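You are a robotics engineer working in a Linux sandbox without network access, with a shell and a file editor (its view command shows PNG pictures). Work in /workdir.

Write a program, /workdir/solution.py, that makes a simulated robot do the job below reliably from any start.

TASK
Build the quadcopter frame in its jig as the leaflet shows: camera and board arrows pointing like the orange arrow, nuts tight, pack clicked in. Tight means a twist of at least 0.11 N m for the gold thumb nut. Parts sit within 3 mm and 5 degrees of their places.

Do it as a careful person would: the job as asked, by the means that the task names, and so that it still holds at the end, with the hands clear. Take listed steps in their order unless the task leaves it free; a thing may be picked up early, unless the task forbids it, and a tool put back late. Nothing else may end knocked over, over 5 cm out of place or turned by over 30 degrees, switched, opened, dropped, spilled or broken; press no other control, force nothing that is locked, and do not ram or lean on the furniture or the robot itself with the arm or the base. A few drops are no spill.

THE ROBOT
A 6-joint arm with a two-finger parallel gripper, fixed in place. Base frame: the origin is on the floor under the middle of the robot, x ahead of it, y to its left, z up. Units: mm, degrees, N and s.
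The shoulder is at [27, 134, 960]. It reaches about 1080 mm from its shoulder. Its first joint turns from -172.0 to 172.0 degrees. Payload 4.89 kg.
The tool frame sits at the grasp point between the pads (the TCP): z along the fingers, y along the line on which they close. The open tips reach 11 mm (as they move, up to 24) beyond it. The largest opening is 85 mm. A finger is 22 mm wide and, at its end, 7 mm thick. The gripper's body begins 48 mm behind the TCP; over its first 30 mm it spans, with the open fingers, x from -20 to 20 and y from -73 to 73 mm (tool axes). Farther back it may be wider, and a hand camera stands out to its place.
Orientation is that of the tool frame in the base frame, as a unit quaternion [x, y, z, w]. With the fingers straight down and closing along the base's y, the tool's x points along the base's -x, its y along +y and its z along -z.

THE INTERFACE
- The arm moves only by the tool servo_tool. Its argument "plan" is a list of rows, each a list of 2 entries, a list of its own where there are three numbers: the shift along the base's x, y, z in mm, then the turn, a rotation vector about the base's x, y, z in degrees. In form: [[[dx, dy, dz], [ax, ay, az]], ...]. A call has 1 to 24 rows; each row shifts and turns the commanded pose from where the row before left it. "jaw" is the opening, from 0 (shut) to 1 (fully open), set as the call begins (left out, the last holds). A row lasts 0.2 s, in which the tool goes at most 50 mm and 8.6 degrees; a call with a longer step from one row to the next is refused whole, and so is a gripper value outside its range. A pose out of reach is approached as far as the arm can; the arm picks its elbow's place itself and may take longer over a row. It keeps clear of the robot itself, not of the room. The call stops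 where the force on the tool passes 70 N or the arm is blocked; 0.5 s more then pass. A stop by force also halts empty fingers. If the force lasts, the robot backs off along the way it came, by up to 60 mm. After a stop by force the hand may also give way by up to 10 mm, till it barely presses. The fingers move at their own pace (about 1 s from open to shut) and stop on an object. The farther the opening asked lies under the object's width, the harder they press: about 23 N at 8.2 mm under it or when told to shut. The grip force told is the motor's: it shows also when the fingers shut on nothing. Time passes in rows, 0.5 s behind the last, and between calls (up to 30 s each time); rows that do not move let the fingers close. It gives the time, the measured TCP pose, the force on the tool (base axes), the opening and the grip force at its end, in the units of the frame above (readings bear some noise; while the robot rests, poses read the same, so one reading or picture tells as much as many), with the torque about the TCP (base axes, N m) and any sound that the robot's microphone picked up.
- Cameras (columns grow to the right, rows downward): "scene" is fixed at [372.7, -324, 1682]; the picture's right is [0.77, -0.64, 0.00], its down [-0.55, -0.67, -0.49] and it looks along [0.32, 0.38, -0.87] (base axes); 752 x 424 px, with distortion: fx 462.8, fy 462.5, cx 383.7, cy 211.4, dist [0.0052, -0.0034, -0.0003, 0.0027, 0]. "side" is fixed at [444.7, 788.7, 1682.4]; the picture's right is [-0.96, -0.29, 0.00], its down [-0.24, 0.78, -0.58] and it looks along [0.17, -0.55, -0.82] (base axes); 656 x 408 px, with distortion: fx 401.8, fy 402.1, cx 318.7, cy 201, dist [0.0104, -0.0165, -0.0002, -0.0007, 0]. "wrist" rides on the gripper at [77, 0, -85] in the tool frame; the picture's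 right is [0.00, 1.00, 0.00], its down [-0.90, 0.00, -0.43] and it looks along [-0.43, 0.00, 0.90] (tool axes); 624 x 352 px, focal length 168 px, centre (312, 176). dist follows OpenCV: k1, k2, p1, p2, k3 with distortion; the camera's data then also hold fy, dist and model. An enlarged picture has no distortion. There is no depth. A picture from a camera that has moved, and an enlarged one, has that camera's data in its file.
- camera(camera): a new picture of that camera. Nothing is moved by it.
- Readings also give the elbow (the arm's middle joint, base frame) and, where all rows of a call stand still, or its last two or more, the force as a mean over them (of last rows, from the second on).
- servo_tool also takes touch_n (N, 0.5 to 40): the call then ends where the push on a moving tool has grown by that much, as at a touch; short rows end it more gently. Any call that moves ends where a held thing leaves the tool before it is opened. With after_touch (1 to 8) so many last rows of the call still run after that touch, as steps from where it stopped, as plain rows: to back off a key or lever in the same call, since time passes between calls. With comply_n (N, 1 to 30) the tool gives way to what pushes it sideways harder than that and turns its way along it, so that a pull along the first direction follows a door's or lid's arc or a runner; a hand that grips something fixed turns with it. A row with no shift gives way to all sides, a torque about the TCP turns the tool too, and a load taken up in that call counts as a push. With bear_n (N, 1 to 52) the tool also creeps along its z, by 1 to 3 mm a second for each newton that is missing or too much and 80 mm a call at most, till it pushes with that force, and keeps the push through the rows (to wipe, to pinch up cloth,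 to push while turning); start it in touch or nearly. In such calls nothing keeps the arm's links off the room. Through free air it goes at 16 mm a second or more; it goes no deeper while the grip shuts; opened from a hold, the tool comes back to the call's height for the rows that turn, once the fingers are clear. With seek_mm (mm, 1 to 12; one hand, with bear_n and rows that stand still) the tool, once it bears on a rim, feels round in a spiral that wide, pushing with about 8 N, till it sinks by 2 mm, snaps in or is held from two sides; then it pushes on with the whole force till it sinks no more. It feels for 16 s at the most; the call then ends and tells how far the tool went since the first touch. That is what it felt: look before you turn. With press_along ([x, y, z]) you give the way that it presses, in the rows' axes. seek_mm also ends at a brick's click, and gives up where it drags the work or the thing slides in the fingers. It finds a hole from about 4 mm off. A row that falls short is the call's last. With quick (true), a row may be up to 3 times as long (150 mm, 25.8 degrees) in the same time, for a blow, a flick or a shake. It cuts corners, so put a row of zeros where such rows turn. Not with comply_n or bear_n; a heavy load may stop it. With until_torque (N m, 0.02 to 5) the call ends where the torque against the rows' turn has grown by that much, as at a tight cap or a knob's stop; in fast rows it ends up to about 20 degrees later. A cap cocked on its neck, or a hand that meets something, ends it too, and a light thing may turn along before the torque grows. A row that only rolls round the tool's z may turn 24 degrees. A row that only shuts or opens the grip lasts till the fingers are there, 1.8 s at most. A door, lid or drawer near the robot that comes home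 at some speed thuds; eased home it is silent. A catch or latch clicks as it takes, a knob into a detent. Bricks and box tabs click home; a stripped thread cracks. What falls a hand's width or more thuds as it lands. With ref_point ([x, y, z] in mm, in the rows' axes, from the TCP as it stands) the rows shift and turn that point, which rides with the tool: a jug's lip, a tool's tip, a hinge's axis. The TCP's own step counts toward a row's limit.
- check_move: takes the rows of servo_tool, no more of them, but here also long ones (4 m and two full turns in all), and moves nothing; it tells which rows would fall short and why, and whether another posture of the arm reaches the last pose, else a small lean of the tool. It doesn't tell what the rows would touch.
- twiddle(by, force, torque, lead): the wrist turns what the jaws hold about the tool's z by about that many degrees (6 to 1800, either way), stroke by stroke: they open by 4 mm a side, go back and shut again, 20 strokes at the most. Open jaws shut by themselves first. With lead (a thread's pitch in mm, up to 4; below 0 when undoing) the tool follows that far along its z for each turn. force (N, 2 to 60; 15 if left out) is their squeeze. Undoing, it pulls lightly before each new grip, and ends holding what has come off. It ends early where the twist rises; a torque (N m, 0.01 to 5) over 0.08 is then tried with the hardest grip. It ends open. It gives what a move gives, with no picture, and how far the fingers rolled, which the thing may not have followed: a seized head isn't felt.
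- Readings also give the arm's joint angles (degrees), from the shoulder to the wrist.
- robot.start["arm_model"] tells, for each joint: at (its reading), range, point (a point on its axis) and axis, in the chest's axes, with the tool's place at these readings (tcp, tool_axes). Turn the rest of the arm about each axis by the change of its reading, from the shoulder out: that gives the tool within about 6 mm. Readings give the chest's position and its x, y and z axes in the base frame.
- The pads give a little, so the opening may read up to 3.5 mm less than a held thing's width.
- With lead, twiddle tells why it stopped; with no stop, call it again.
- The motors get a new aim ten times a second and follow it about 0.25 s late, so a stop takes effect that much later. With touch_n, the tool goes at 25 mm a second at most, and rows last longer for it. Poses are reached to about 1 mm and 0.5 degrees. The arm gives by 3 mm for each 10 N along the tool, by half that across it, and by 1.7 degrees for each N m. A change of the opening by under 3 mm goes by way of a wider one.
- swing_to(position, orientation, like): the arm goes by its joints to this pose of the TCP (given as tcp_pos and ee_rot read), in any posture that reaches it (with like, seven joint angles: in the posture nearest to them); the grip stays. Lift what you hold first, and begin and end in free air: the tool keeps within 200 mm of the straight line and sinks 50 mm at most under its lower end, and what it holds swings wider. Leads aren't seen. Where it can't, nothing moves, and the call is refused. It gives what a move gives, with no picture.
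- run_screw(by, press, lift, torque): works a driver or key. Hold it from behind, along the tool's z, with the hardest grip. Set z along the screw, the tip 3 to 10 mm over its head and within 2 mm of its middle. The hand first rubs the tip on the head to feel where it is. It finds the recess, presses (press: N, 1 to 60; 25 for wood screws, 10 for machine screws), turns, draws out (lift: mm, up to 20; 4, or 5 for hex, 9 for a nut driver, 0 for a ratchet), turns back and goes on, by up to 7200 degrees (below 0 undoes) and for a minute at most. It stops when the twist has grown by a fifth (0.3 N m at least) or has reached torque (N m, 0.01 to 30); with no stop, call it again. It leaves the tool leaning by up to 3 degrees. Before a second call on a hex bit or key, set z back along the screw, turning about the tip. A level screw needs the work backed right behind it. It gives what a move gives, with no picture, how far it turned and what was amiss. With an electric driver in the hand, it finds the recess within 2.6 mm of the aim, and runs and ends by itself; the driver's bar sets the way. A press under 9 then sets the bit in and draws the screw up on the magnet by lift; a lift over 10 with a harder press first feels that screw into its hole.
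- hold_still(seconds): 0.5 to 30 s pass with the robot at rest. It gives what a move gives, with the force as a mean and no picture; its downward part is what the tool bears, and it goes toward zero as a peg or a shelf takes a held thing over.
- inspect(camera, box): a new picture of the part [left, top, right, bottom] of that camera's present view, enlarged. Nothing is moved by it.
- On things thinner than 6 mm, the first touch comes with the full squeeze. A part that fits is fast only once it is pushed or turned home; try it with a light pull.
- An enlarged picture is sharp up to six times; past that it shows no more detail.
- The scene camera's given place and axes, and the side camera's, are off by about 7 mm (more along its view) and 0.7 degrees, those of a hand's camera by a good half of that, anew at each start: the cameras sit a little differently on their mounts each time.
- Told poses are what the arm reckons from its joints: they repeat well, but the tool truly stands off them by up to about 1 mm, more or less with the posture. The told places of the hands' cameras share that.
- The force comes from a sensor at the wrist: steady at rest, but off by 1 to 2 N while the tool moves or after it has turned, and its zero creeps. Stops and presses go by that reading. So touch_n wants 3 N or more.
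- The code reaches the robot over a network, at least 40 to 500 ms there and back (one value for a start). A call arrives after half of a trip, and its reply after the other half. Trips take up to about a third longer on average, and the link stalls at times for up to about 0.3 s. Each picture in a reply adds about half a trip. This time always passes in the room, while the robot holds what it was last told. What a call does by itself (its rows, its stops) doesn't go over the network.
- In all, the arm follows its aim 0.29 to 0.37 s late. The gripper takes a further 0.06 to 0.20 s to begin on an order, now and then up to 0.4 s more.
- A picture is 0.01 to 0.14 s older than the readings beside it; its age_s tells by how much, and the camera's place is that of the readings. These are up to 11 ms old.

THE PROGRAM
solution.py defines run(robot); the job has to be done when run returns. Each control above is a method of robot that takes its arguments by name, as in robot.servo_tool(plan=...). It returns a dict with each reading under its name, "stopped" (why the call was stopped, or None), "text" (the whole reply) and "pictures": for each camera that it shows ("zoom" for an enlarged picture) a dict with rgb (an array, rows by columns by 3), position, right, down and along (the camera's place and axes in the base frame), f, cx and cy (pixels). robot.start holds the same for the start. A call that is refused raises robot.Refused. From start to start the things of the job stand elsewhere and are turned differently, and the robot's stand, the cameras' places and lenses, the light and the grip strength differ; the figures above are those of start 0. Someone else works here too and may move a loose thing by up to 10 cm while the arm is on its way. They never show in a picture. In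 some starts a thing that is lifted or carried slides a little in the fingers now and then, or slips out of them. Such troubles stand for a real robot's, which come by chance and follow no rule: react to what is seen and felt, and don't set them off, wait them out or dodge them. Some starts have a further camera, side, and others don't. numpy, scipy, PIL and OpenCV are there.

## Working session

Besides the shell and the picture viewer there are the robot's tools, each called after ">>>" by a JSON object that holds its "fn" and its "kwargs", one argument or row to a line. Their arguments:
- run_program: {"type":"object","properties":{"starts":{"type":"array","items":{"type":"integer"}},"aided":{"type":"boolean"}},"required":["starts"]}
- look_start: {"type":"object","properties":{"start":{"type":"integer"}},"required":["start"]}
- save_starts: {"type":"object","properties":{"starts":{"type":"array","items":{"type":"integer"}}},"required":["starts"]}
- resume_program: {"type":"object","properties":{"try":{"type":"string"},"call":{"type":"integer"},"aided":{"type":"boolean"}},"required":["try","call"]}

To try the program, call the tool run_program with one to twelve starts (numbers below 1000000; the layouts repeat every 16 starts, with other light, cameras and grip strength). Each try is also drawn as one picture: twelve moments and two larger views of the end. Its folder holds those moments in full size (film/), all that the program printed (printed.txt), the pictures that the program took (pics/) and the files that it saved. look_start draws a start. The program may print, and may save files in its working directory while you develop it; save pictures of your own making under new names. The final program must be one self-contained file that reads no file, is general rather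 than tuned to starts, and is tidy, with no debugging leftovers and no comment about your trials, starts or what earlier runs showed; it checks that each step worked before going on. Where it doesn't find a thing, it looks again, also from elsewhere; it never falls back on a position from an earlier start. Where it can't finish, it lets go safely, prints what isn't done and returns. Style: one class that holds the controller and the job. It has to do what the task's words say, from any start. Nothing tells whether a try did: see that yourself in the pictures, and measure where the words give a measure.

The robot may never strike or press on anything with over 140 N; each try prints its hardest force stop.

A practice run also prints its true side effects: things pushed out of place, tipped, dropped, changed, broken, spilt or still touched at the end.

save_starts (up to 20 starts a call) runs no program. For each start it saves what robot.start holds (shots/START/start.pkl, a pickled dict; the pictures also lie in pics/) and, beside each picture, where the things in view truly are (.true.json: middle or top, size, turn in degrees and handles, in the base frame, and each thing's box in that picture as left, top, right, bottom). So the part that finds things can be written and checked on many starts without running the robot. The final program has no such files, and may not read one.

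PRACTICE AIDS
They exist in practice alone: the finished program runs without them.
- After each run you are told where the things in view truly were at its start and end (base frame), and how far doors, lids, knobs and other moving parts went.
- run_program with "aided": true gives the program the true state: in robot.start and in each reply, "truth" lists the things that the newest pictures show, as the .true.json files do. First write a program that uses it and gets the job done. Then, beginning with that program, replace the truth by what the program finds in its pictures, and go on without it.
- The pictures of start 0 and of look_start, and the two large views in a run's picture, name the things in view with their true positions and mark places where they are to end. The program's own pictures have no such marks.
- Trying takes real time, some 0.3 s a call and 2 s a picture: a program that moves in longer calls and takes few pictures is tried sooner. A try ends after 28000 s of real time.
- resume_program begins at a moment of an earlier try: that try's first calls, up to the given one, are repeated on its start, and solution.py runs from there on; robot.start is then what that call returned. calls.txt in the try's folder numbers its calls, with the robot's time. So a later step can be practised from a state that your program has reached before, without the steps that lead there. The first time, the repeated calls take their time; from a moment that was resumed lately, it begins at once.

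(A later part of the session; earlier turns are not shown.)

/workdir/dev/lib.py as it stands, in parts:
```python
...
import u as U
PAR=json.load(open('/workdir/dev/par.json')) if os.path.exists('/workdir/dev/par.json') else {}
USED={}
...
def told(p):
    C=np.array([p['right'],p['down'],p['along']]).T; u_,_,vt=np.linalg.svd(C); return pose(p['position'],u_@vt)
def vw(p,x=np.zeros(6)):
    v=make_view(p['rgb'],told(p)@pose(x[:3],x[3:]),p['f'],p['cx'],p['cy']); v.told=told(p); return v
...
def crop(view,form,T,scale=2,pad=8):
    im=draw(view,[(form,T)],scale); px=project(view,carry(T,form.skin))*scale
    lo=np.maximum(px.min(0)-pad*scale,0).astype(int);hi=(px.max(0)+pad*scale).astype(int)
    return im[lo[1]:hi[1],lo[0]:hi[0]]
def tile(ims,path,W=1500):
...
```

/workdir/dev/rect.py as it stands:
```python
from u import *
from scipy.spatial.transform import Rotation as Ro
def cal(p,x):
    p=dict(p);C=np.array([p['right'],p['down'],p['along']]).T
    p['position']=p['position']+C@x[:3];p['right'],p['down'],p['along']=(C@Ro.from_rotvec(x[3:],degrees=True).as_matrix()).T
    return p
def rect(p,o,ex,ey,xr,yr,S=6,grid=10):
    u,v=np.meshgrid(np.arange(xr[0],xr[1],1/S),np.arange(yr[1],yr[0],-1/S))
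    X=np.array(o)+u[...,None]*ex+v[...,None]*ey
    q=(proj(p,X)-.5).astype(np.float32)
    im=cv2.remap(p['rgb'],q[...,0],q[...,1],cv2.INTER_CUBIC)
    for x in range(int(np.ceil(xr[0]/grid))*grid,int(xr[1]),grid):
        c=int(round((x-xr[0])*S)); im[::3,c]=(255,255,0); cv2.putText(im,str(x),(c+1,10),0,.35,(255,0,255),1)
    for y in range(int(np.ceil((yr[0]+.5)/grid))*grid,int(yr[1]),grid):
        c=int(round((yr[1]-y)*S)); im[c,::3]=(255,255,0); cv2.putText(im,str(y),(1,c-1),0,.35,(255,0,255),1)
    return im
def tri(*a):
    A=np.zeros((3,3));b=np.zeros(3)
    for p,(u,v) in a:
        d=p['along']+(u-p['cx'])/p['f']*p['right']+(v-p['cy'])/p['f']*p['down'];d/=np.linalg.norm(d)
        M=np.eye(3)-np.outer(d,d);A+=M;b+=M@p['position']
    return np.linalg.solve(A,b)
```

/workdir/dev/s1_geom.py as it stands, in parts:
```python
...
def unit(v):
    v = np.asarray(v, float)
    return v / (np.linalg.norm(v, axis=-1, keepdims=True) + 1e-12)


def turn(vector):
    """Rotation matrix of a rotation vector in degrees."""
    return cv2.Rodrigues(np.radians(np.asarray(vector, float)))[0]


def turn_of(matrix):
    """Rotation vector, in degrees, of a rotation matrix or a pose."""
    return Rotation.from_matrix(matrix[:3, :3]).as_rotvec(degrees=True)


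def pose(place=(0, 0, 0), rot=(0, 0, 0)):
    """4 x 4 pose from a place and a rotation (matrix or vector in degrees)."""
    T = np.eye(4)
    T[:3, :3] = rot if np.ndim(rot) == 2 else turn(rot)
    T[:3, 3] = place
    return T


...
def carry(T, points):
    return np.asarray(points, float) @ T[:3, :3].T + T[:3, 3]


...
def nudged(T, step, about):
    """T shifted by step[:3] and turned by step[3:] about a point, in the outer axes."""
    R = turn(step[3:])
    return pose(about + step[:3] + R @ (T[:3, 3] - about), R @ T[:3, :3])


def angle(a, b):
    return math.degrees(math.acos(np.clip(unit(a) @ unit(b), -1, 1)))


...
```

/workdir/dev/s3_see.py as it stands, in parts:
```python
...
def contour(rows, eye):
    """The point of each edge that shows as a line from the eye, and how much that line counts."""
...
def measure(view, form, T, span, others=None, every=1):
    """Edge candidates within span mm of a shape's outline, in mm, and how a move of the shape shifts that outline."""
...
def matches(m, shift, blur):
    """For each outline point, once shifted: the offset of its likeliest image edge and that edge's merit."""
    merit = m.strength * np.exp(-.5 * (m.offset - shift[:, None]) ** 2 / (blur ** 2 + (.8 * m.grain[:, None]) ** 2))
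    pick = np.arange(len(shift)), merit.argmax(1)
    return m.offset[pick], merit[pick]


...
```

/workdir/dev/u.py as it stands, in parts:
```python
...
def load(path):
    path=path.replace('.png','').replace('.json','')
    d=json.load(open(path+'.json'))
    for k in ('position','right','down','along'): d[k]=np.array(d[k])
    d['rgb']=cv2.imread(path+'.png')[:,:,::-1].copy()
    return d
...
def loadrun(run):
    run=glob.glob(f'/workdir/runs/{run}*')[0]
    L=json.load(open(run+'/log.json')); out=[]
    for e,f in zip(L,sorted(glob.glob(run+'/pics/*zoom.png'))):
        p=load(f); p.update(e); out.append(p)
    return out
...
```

View /tmp/v.png

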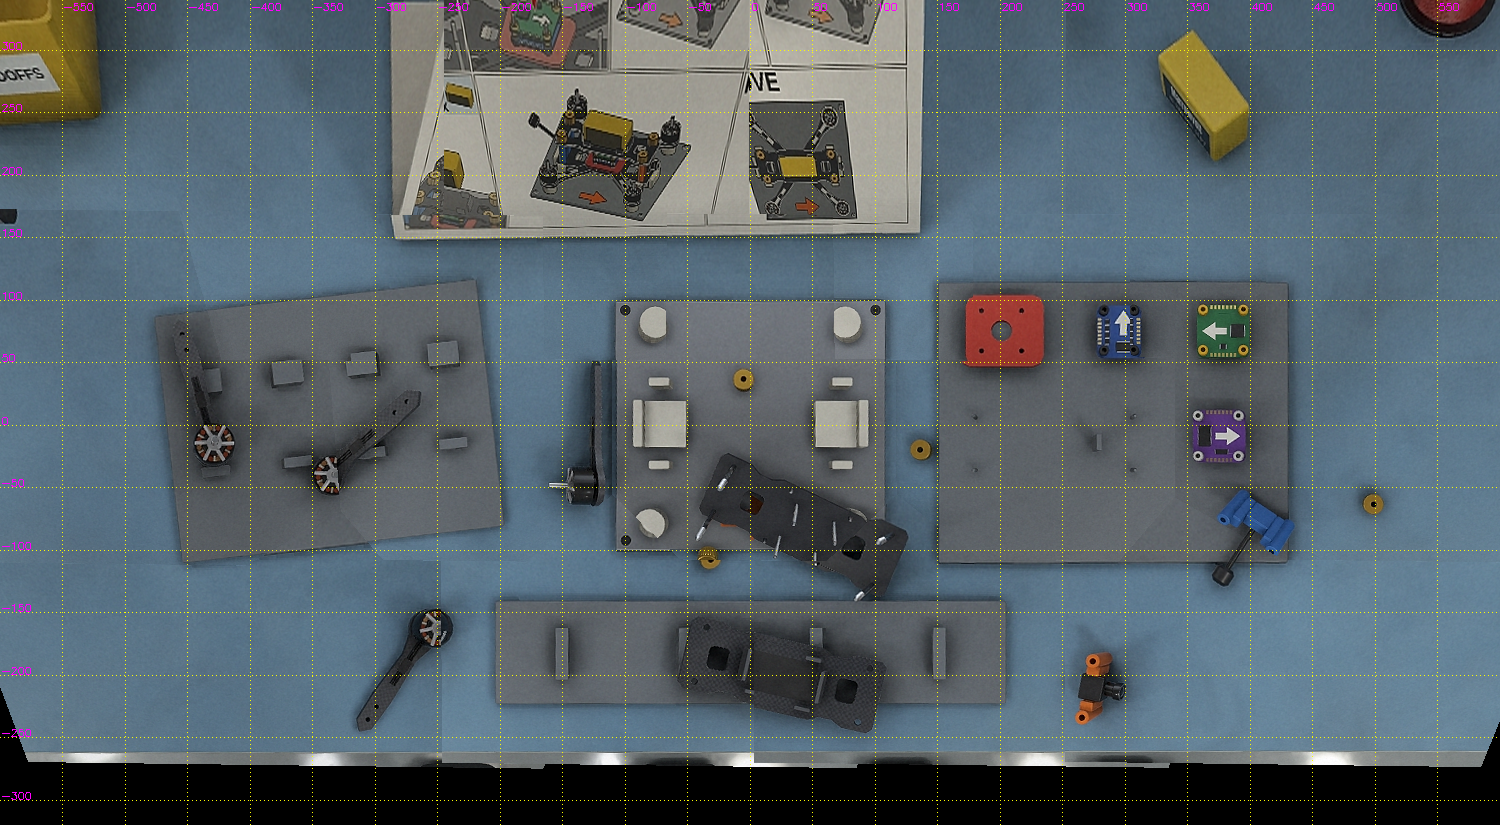

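View /tmp/v2.png

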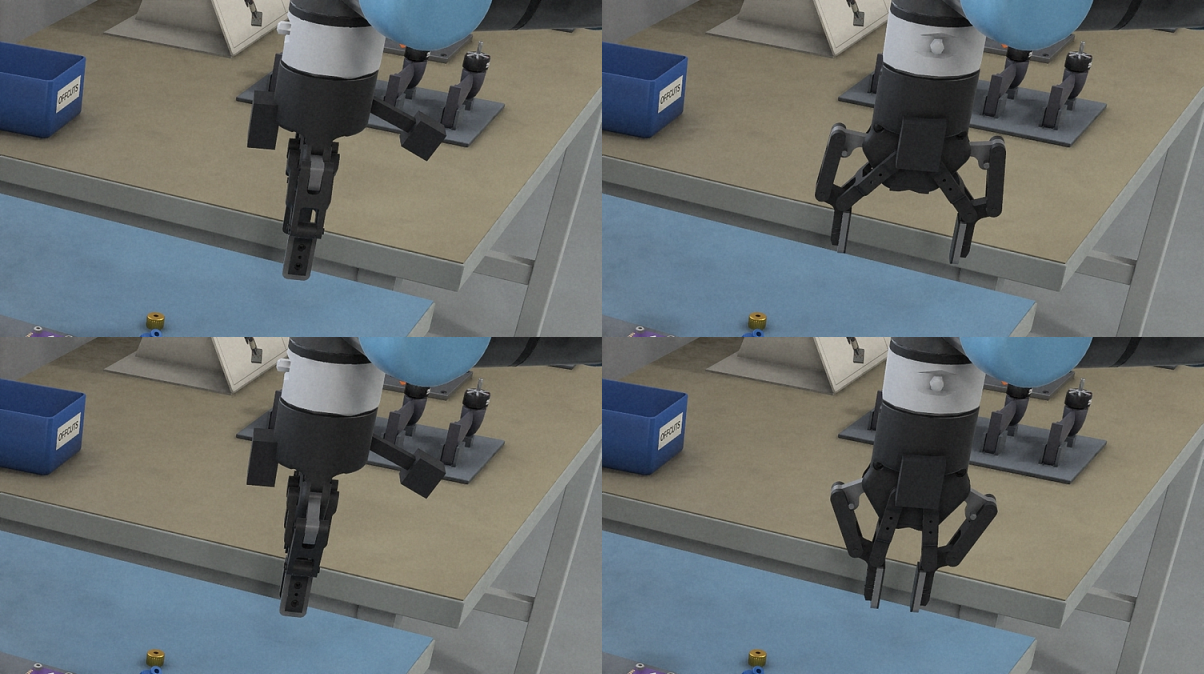

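```bash
cd /workdir; cat > dev/t3.py <<'E'
exec(open('/workdir/dev/lib.py').read())
import rect as RC
Q=U.loadrun('011');x=np.load('/workdir/dev/x11.npy')
S={k:b() for k,b in BUILD.items()}
def at(k,c,yaw,rx=0,ry=0):
    R=turn((0,0,yaw))@turn((0,ry,0))@turn((rx,0,0)); return pose(np.array(c)-R@S[k].middle,R)
R=[r for r in pickle.load(open('/workdir/dev/obs.pkl','rb')) if r[0]=='007']
ims=[]
for tag,k,Ts in (('cam','camera',[at('camera',[536,-185,756.5],-101)]),('aerial','aerial',[at('aerial',[647,-293,752],-34+w,a,b) for w in(-10,0,10) for a in (-20,-10,0,10,20) for b in (-40,-35,-30)]),('clip','clip',[at('clip',[547,76,765],77)]),('arm','arm',[at('arm',[548,380,759.5],-34)]),('jig','jig',[pose((745,100,746),(0,0,-90))])):
    V=[vw(p,x) for p in Q if p['tag']==tag]
    r=max((fit(S[k],T,V,5) for T in Ts),key=lambda r:r.score);print(tag,r.score,carry(r.T,S[k].middle),turn_of(r.T));R.append(('011',tag,k,r.T))
    p=[RC.cal(p,x) for p in Q if p['tag']==tag];T=r.T
    if k=='camera': ims+=[RC.rect(p[1],T[:3,3],T[:3,0],T[:3,2],(-15,28),(-3,37),9,5),RC.rect(p[2],T[:3,3]-4*T[:3,0],T[:3,1],T[:3,2],(-28,28),(-3,37),9,5),RC.rect(p[3],T[:3,3],T[:3,0],T[:3,2],(-15,28),(-3,37),9,5)]
    if k=='aerial':
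        print([np.round(unit(carry(inv(T),v.camera[:3,3])),2) for v in V])
        ims+=[RC.rect(p[i],T[:3,3],T[:3,0],T[:3,2],(-65,10),(-3,55),6,10) for i in (1,3)]+[RC.rect(p[2],T[:3,3]+4*T[:3,0],T[:3,1],T[:3,2],(-28,28),(-3,37),9,5)]
    if k in('clip','arm'): ims.append(crop(V[1],S[k],T,1.2))
tile(ims,'/tmp/v.png');pickle.dump(R,open('/workdir/dev/obs2.pkl','wb'))
E
python3 dev/t3.py
```

```text
cam 0.48980286688055974 [ 535.02 -185.09  756.02] [  -0.26   -0.09 -101.01]
aerial 0.4505649081200973 [ 646.72 -292.97  751.6 ] [-12.08 -39.73 -32.04]
[array([0.46, 0.02, 0.89]), array([ 0.22, -0.81,  0.54]), array([-0.35, -0.  ,  0.94]), array([0.21, 0.81, 0.55]), array([ 0.96, -0.06,  0.26]), array([ 0.08, -0.36,  0.93])]
clip 0.6088391511334647 [546.59  76.32 764.63] [ 0.02  0.09 76.88]
arm 0.5758917658039293 [547.77 380.12 759.74] [ -0.28  -0.01 -34.27]
jig 0.5636509854894779 [744.39 100.36 750.91] [ -0.03   0.08 -90.07]
```

View /tmp/v.png

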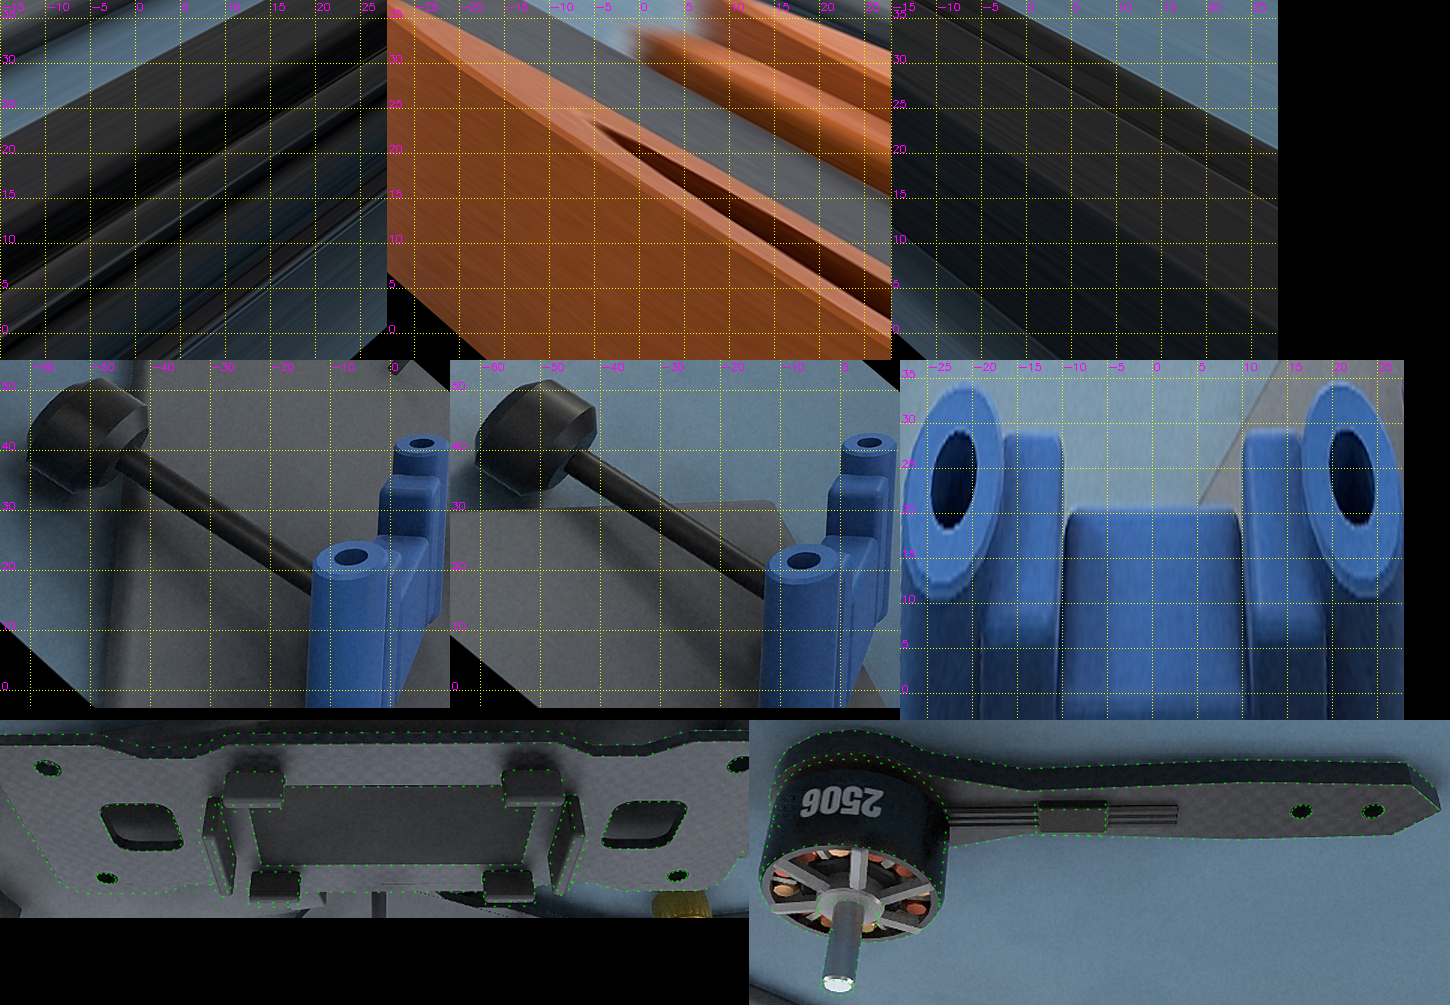

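```bash
cd /workdir; cat > dev/joint.py <<'E'
exec(open('/workdir/dev/lib.py').read())
PAR.setdefault('wz',12);PAR.setdefault('wang',-60);PAR.setdefault('wkr',7.5);PAR.setdefault('wk1',63.5);PAR.setdefault('lang',70);PAR.setdefault('mwz1',28)
OBS=pickle.load(open('/workdir/dev/obs2.pkl','rb'))
RUN={r:U.loadrun(r) for r in set(o[0] for o in OBS)}
XS={'007':np.array([ 1.26,3.044,5.49,0.526,-0.503,0.565]),'011':np.load('/workdir/dev/x11.npy')}
if os.path.exists('/workdir/dev/xs.pkl'): XS.update(pickle.load(open('/workdir/dev/xs.pkl','rb')))
runs=sorted(RUN)
objs=[SimpleNamespace(run=r,tag=t,k=k,T=T,V=[vw(p) for p in RUN[r] if p['tag']==t]) for r,t,k,T in OBS]
if os.path.exists('/workdir/dev/objT.pkl'):
    old=pickle.load(open('/workdir/dev/objT.pkl','rb'))
    for o in objs: o.T=old.get((o.run,o.tag),o.T)
for o in objs:
    for v in o.V: v.e=np.zeros(6)
kinds=set(o.k for o in objs);uses={}
for k in kinds: USED.clear();BUILD[k]();uses[k]=list(USED);PAR.update(USED)
FIX={'bgz_','posth','studh','wx','wy','ashz','pz','nz0','nz1'}
names=sorted(set(n for k in kinds for n in uses[k])-FIX);P0=dict(PAR)
for span in eval(sys.argv[1]):
    S={k:BUILD[k]() for k in kinds};D={}
    for k in kinds:
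        for n in uses[k]:
            if n in FIX: continue
            for h in (.01,-.01):
                PAR[n]+=h;f=BUILD[k]();PAR[n]-=h
                if len(f.edges)==len(S[k].edges): D[k,n]=(f,h);break
    nv=sum(len(o.V) for o in objs);io=len(names)+6*len(runs);iv=io+6*len(objs);N=iv+6*nv
    blocks=[];c=0
    for j,o in enumerate(objs):
        for v in o.V:
            x=XS[o.run];v.camera=v.told@pose(x[:3],x[3:])@pose(v.e[:3],v.e[3:]);v.i=iv+6*c;c+=1
            m=measure(v,S[o.k],o.T,span)
            if m is None: continue
            g=m.J[:,:3];R=v.camera[:3,:3];Jc=np.c_[-g@R,-np.radians(np.cross(m.points-v.camera[:3,3],g))@R]
            eye=carry(inv(o.T),v.camera[:3,3]);p0=contour(S[o.k].edges[m.rows],eye)[0];ns=[n for n in uses[o.k] if (o.k,n) in D]
            Jp=np.array([(((contour(D[o.k,n][0].edges[m.rows],eye)[0]-p0)@o.T[:3,:3].T)*g).sum(1)/D[o.k,n][1] for n in ns]).T.clip(-3,3)
            idx=np.r_[[names.index(n) for n in ns],len(names)+6*runs.index(o.run)+np.arange(6),io+6*j+np.arange(6),v.i+np.arange(6)]
            blocks.append((m,np.c_[Jp,Jc,m.J,Jc],idx))
    sig=np.r_[[1.5]*len(names),[5,5,5,1,1,1]*len(runs),[20.]*(6*len(objs)),[.15,.15,.15,.02,.02,.02]*nv]
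    rest=np.r_[[P0[n]-PAR[n] for n in names],np.concatenate([-XS[r] for r in runs]),np.zeros(6*len(objs)),np.concatenate([-v.e for o in objs for v in o.V])]
    st=np.zeros(N)
    for blur in span*np.array([.5,.4,.3,.2]):
        H=np.diag(1/sig**2);b=rest/sig**2;sc=[]
        for m,J,idx in blocks:
            off,mer=matches(m,J@st[idx],blur);w=m.weight*mer/(blur**2+(.8*m.grain)**2)/6
            H[np.ix_(idx,idx)]+=J.T@(J*w[:,None]);b[idx]+=J.T@(w*off);sc.append(mer@m.weight/m.weight.sum())
        st=np.linalg.solve(H,b)
    for i,n in enumerate(names): PAR[n]+=st[i]
    for i,r in enumerate(runs): XS[r]=XS[r]+st[len(names)+6*i:][:6]
    for j,o in enumerate(objs):
        o.T=nudged(o.T,st[io+6*j:][:6],carry(o.T,S[o.k].middle))
        for v in o.V: v.e=v.e+st[v.i:v.i+6]
print(np.mean(sc),XS)
sd=np.sqrt(np.diag(np.linalg.inv(H)))
print(' '.join(f'{n}={PAR[n]:.2f}'+('?' if sd[i]>.25 else '') for i,n in enumerate(names)))
print('view noise',np.std([v.e for o in objs for v in o.V],0))
for o in objs: print(o.run,o.tag,carry(o.T,S[o.k].middle),o.T[2,3].round(2),round(angle(o.T[:3,2],Z),2),end=' | ')
json.dump(PAR,open('/workdir/dev/par.json','w'));pickle.dump(XS,open('/workdir/dev/xs.pkl','wb'));pickle.dump({(o.run,o.tag):o.T for o in objs},open('/workdir/dev/objT.pkl','wb'))
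tile([crop(o.V[i],S[o.k],o.T,1.3) for o in objs if (o.run,o.k) in (('011','camera'),('011','aerial')) for i in (0,1,2,3,4)],'/tmp/v.png')
E
time python3 dev/joint.py "(2.5,2,1.5,1,.7,.6,.5)"
```

```text
0.6946259665329059 {'007': array([ 1.48,  3.68,  3.69,  0.49, -0.56,  0.55]), '011': array([-2.51,  1.29,  2.83, -0.24, -0.53,  0.54])}
abx=5.02 aby=9.72 abz0=4.22 abz1=21.39 ah=4.86 ahole=1.82 ahubr=5.50 ahubz=24.48 ahx=33.94 amh=22.48 amr=14.32 amx=110.13 apad=15.97 ashr=2.44 atx0=67.77 atx1=79.40 aty=3.47 atz=6.69 ax0=9.61 ax1=16.60 ax2=44.03? ax3=81.60 ax4=98.08? ay1=6.96 ay2=7.92 ay3=5.93 ay4=10.32 ba0=-2.82 ba1=5.88 ba2=16.19 ba3=2.63 ba4=7.11 bchip=1.28 bgr=3.80 bgz=6.99 bhole=1.77 bhz=7.55 bw=19.99 bwin=46.09 bz0=4.03 bz1=4.16 cbr=1.25? cbx0=-8.98 cbx1=8.95 cby=9.75 cbz0=7.04? cbz1=25.31? cex0=36.48 cex1=39.49 cey=11.94 cez=13.98 chole=2.56 clx0=22.12 clx1=34.02 cly0=17.52 cly1=20.34 clz=11.05 cpx=70.18 cpy=21.06 cwin=56.20 ja0=-27.18 ja1=-0.02 ja2=26.89 ja3=6.74 ja4=18.87 jay=-74.15 jaz=-0.20? jbr=1.27? jbx0=50.00 jbx1=81.78 jby=18.10 jbz=9.68? jex0=82.95 jex1=89.94 jey=17.96 jez=14.95? jgx0=62.14 jgx1=77.90? jgy0=28.71 jgy1=34.97 jgz=14.77? jp=77.90 jpr=11.93 jpz=12.39 jr=1.81? jsr=4.05 jsx=100.13 jsy=92.16 jsz=0.23? jx=107.78 jy=99.85 lang=70.01? ll0=16.20 ll1=21.52 lr0=5.21 lr1=6.57 lz=16.65? mhole=2.37 mr=5.13 mwr=1.66? mwx=5.00 mwy0=9.82 mwy1=17.29 mwz0=3.61? mwz1=29.06 my=21.02 nhole=2.17 nr=7.99 padx=31.15 pady=15.14 padz=3.10 postr=1.86 postx=70.17 posty=21.07 rcx=29.66 rcy=24.63 rhole=1.88 rmid=7.99 rx=32.05 ry=27.02 studr=1.30 wang=-59.87 wk0=54.74 wk1=63.51 wkr=7.80 wr=2.06 wz=10.56
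view noise [0.08 0.09 0.05 0.01 0.01 0.  ]
007 jig [744.6  149.79 751.78] 747.35 0.06 | 007 bottom [625.32 173.67 775.81] 754.41 15.96 | 007 arm [749.38 639.73 760.37] 740.88 0.21 | 007 arm2 [785.94 462.69 776.61] 757.19 0.08 | 007 clip [535.41  16.17 762.57] 755.92 18.11 | 007 red [814.44 -52.33 760.53] 759.03 0.35 | 007 blue [ 814.39 -145.08  759.87] 756.37 0.17 | 007 green [ 814.34 -228.25  759.8 ] 756.3 0.08 | 007 purple [ 734.34 -228.03  759.91] 756.42 0.15 | 007 nut [560.98 -99.95 746.43] 740.95 3.91 | 007 aerial [778.21  43.03 753.8 ] 746.01 31.02 | 011 cam [ 535.17 -184.86  756.29] 739.78 0.1 | 011 aerial [ 647.21 -293.34  752.06] 749.29 38.18 | 011 clip [546.51  76.19 765.07] 758.08 0.03 | 011 arm [547.67 380.26 759.94] 740.56 0.12 | 011 jig [744.33 100.32 750.94] 746.52 0.09 | 
real	0m12.285s
user	0m12.945s
sys	0m0.516s
```

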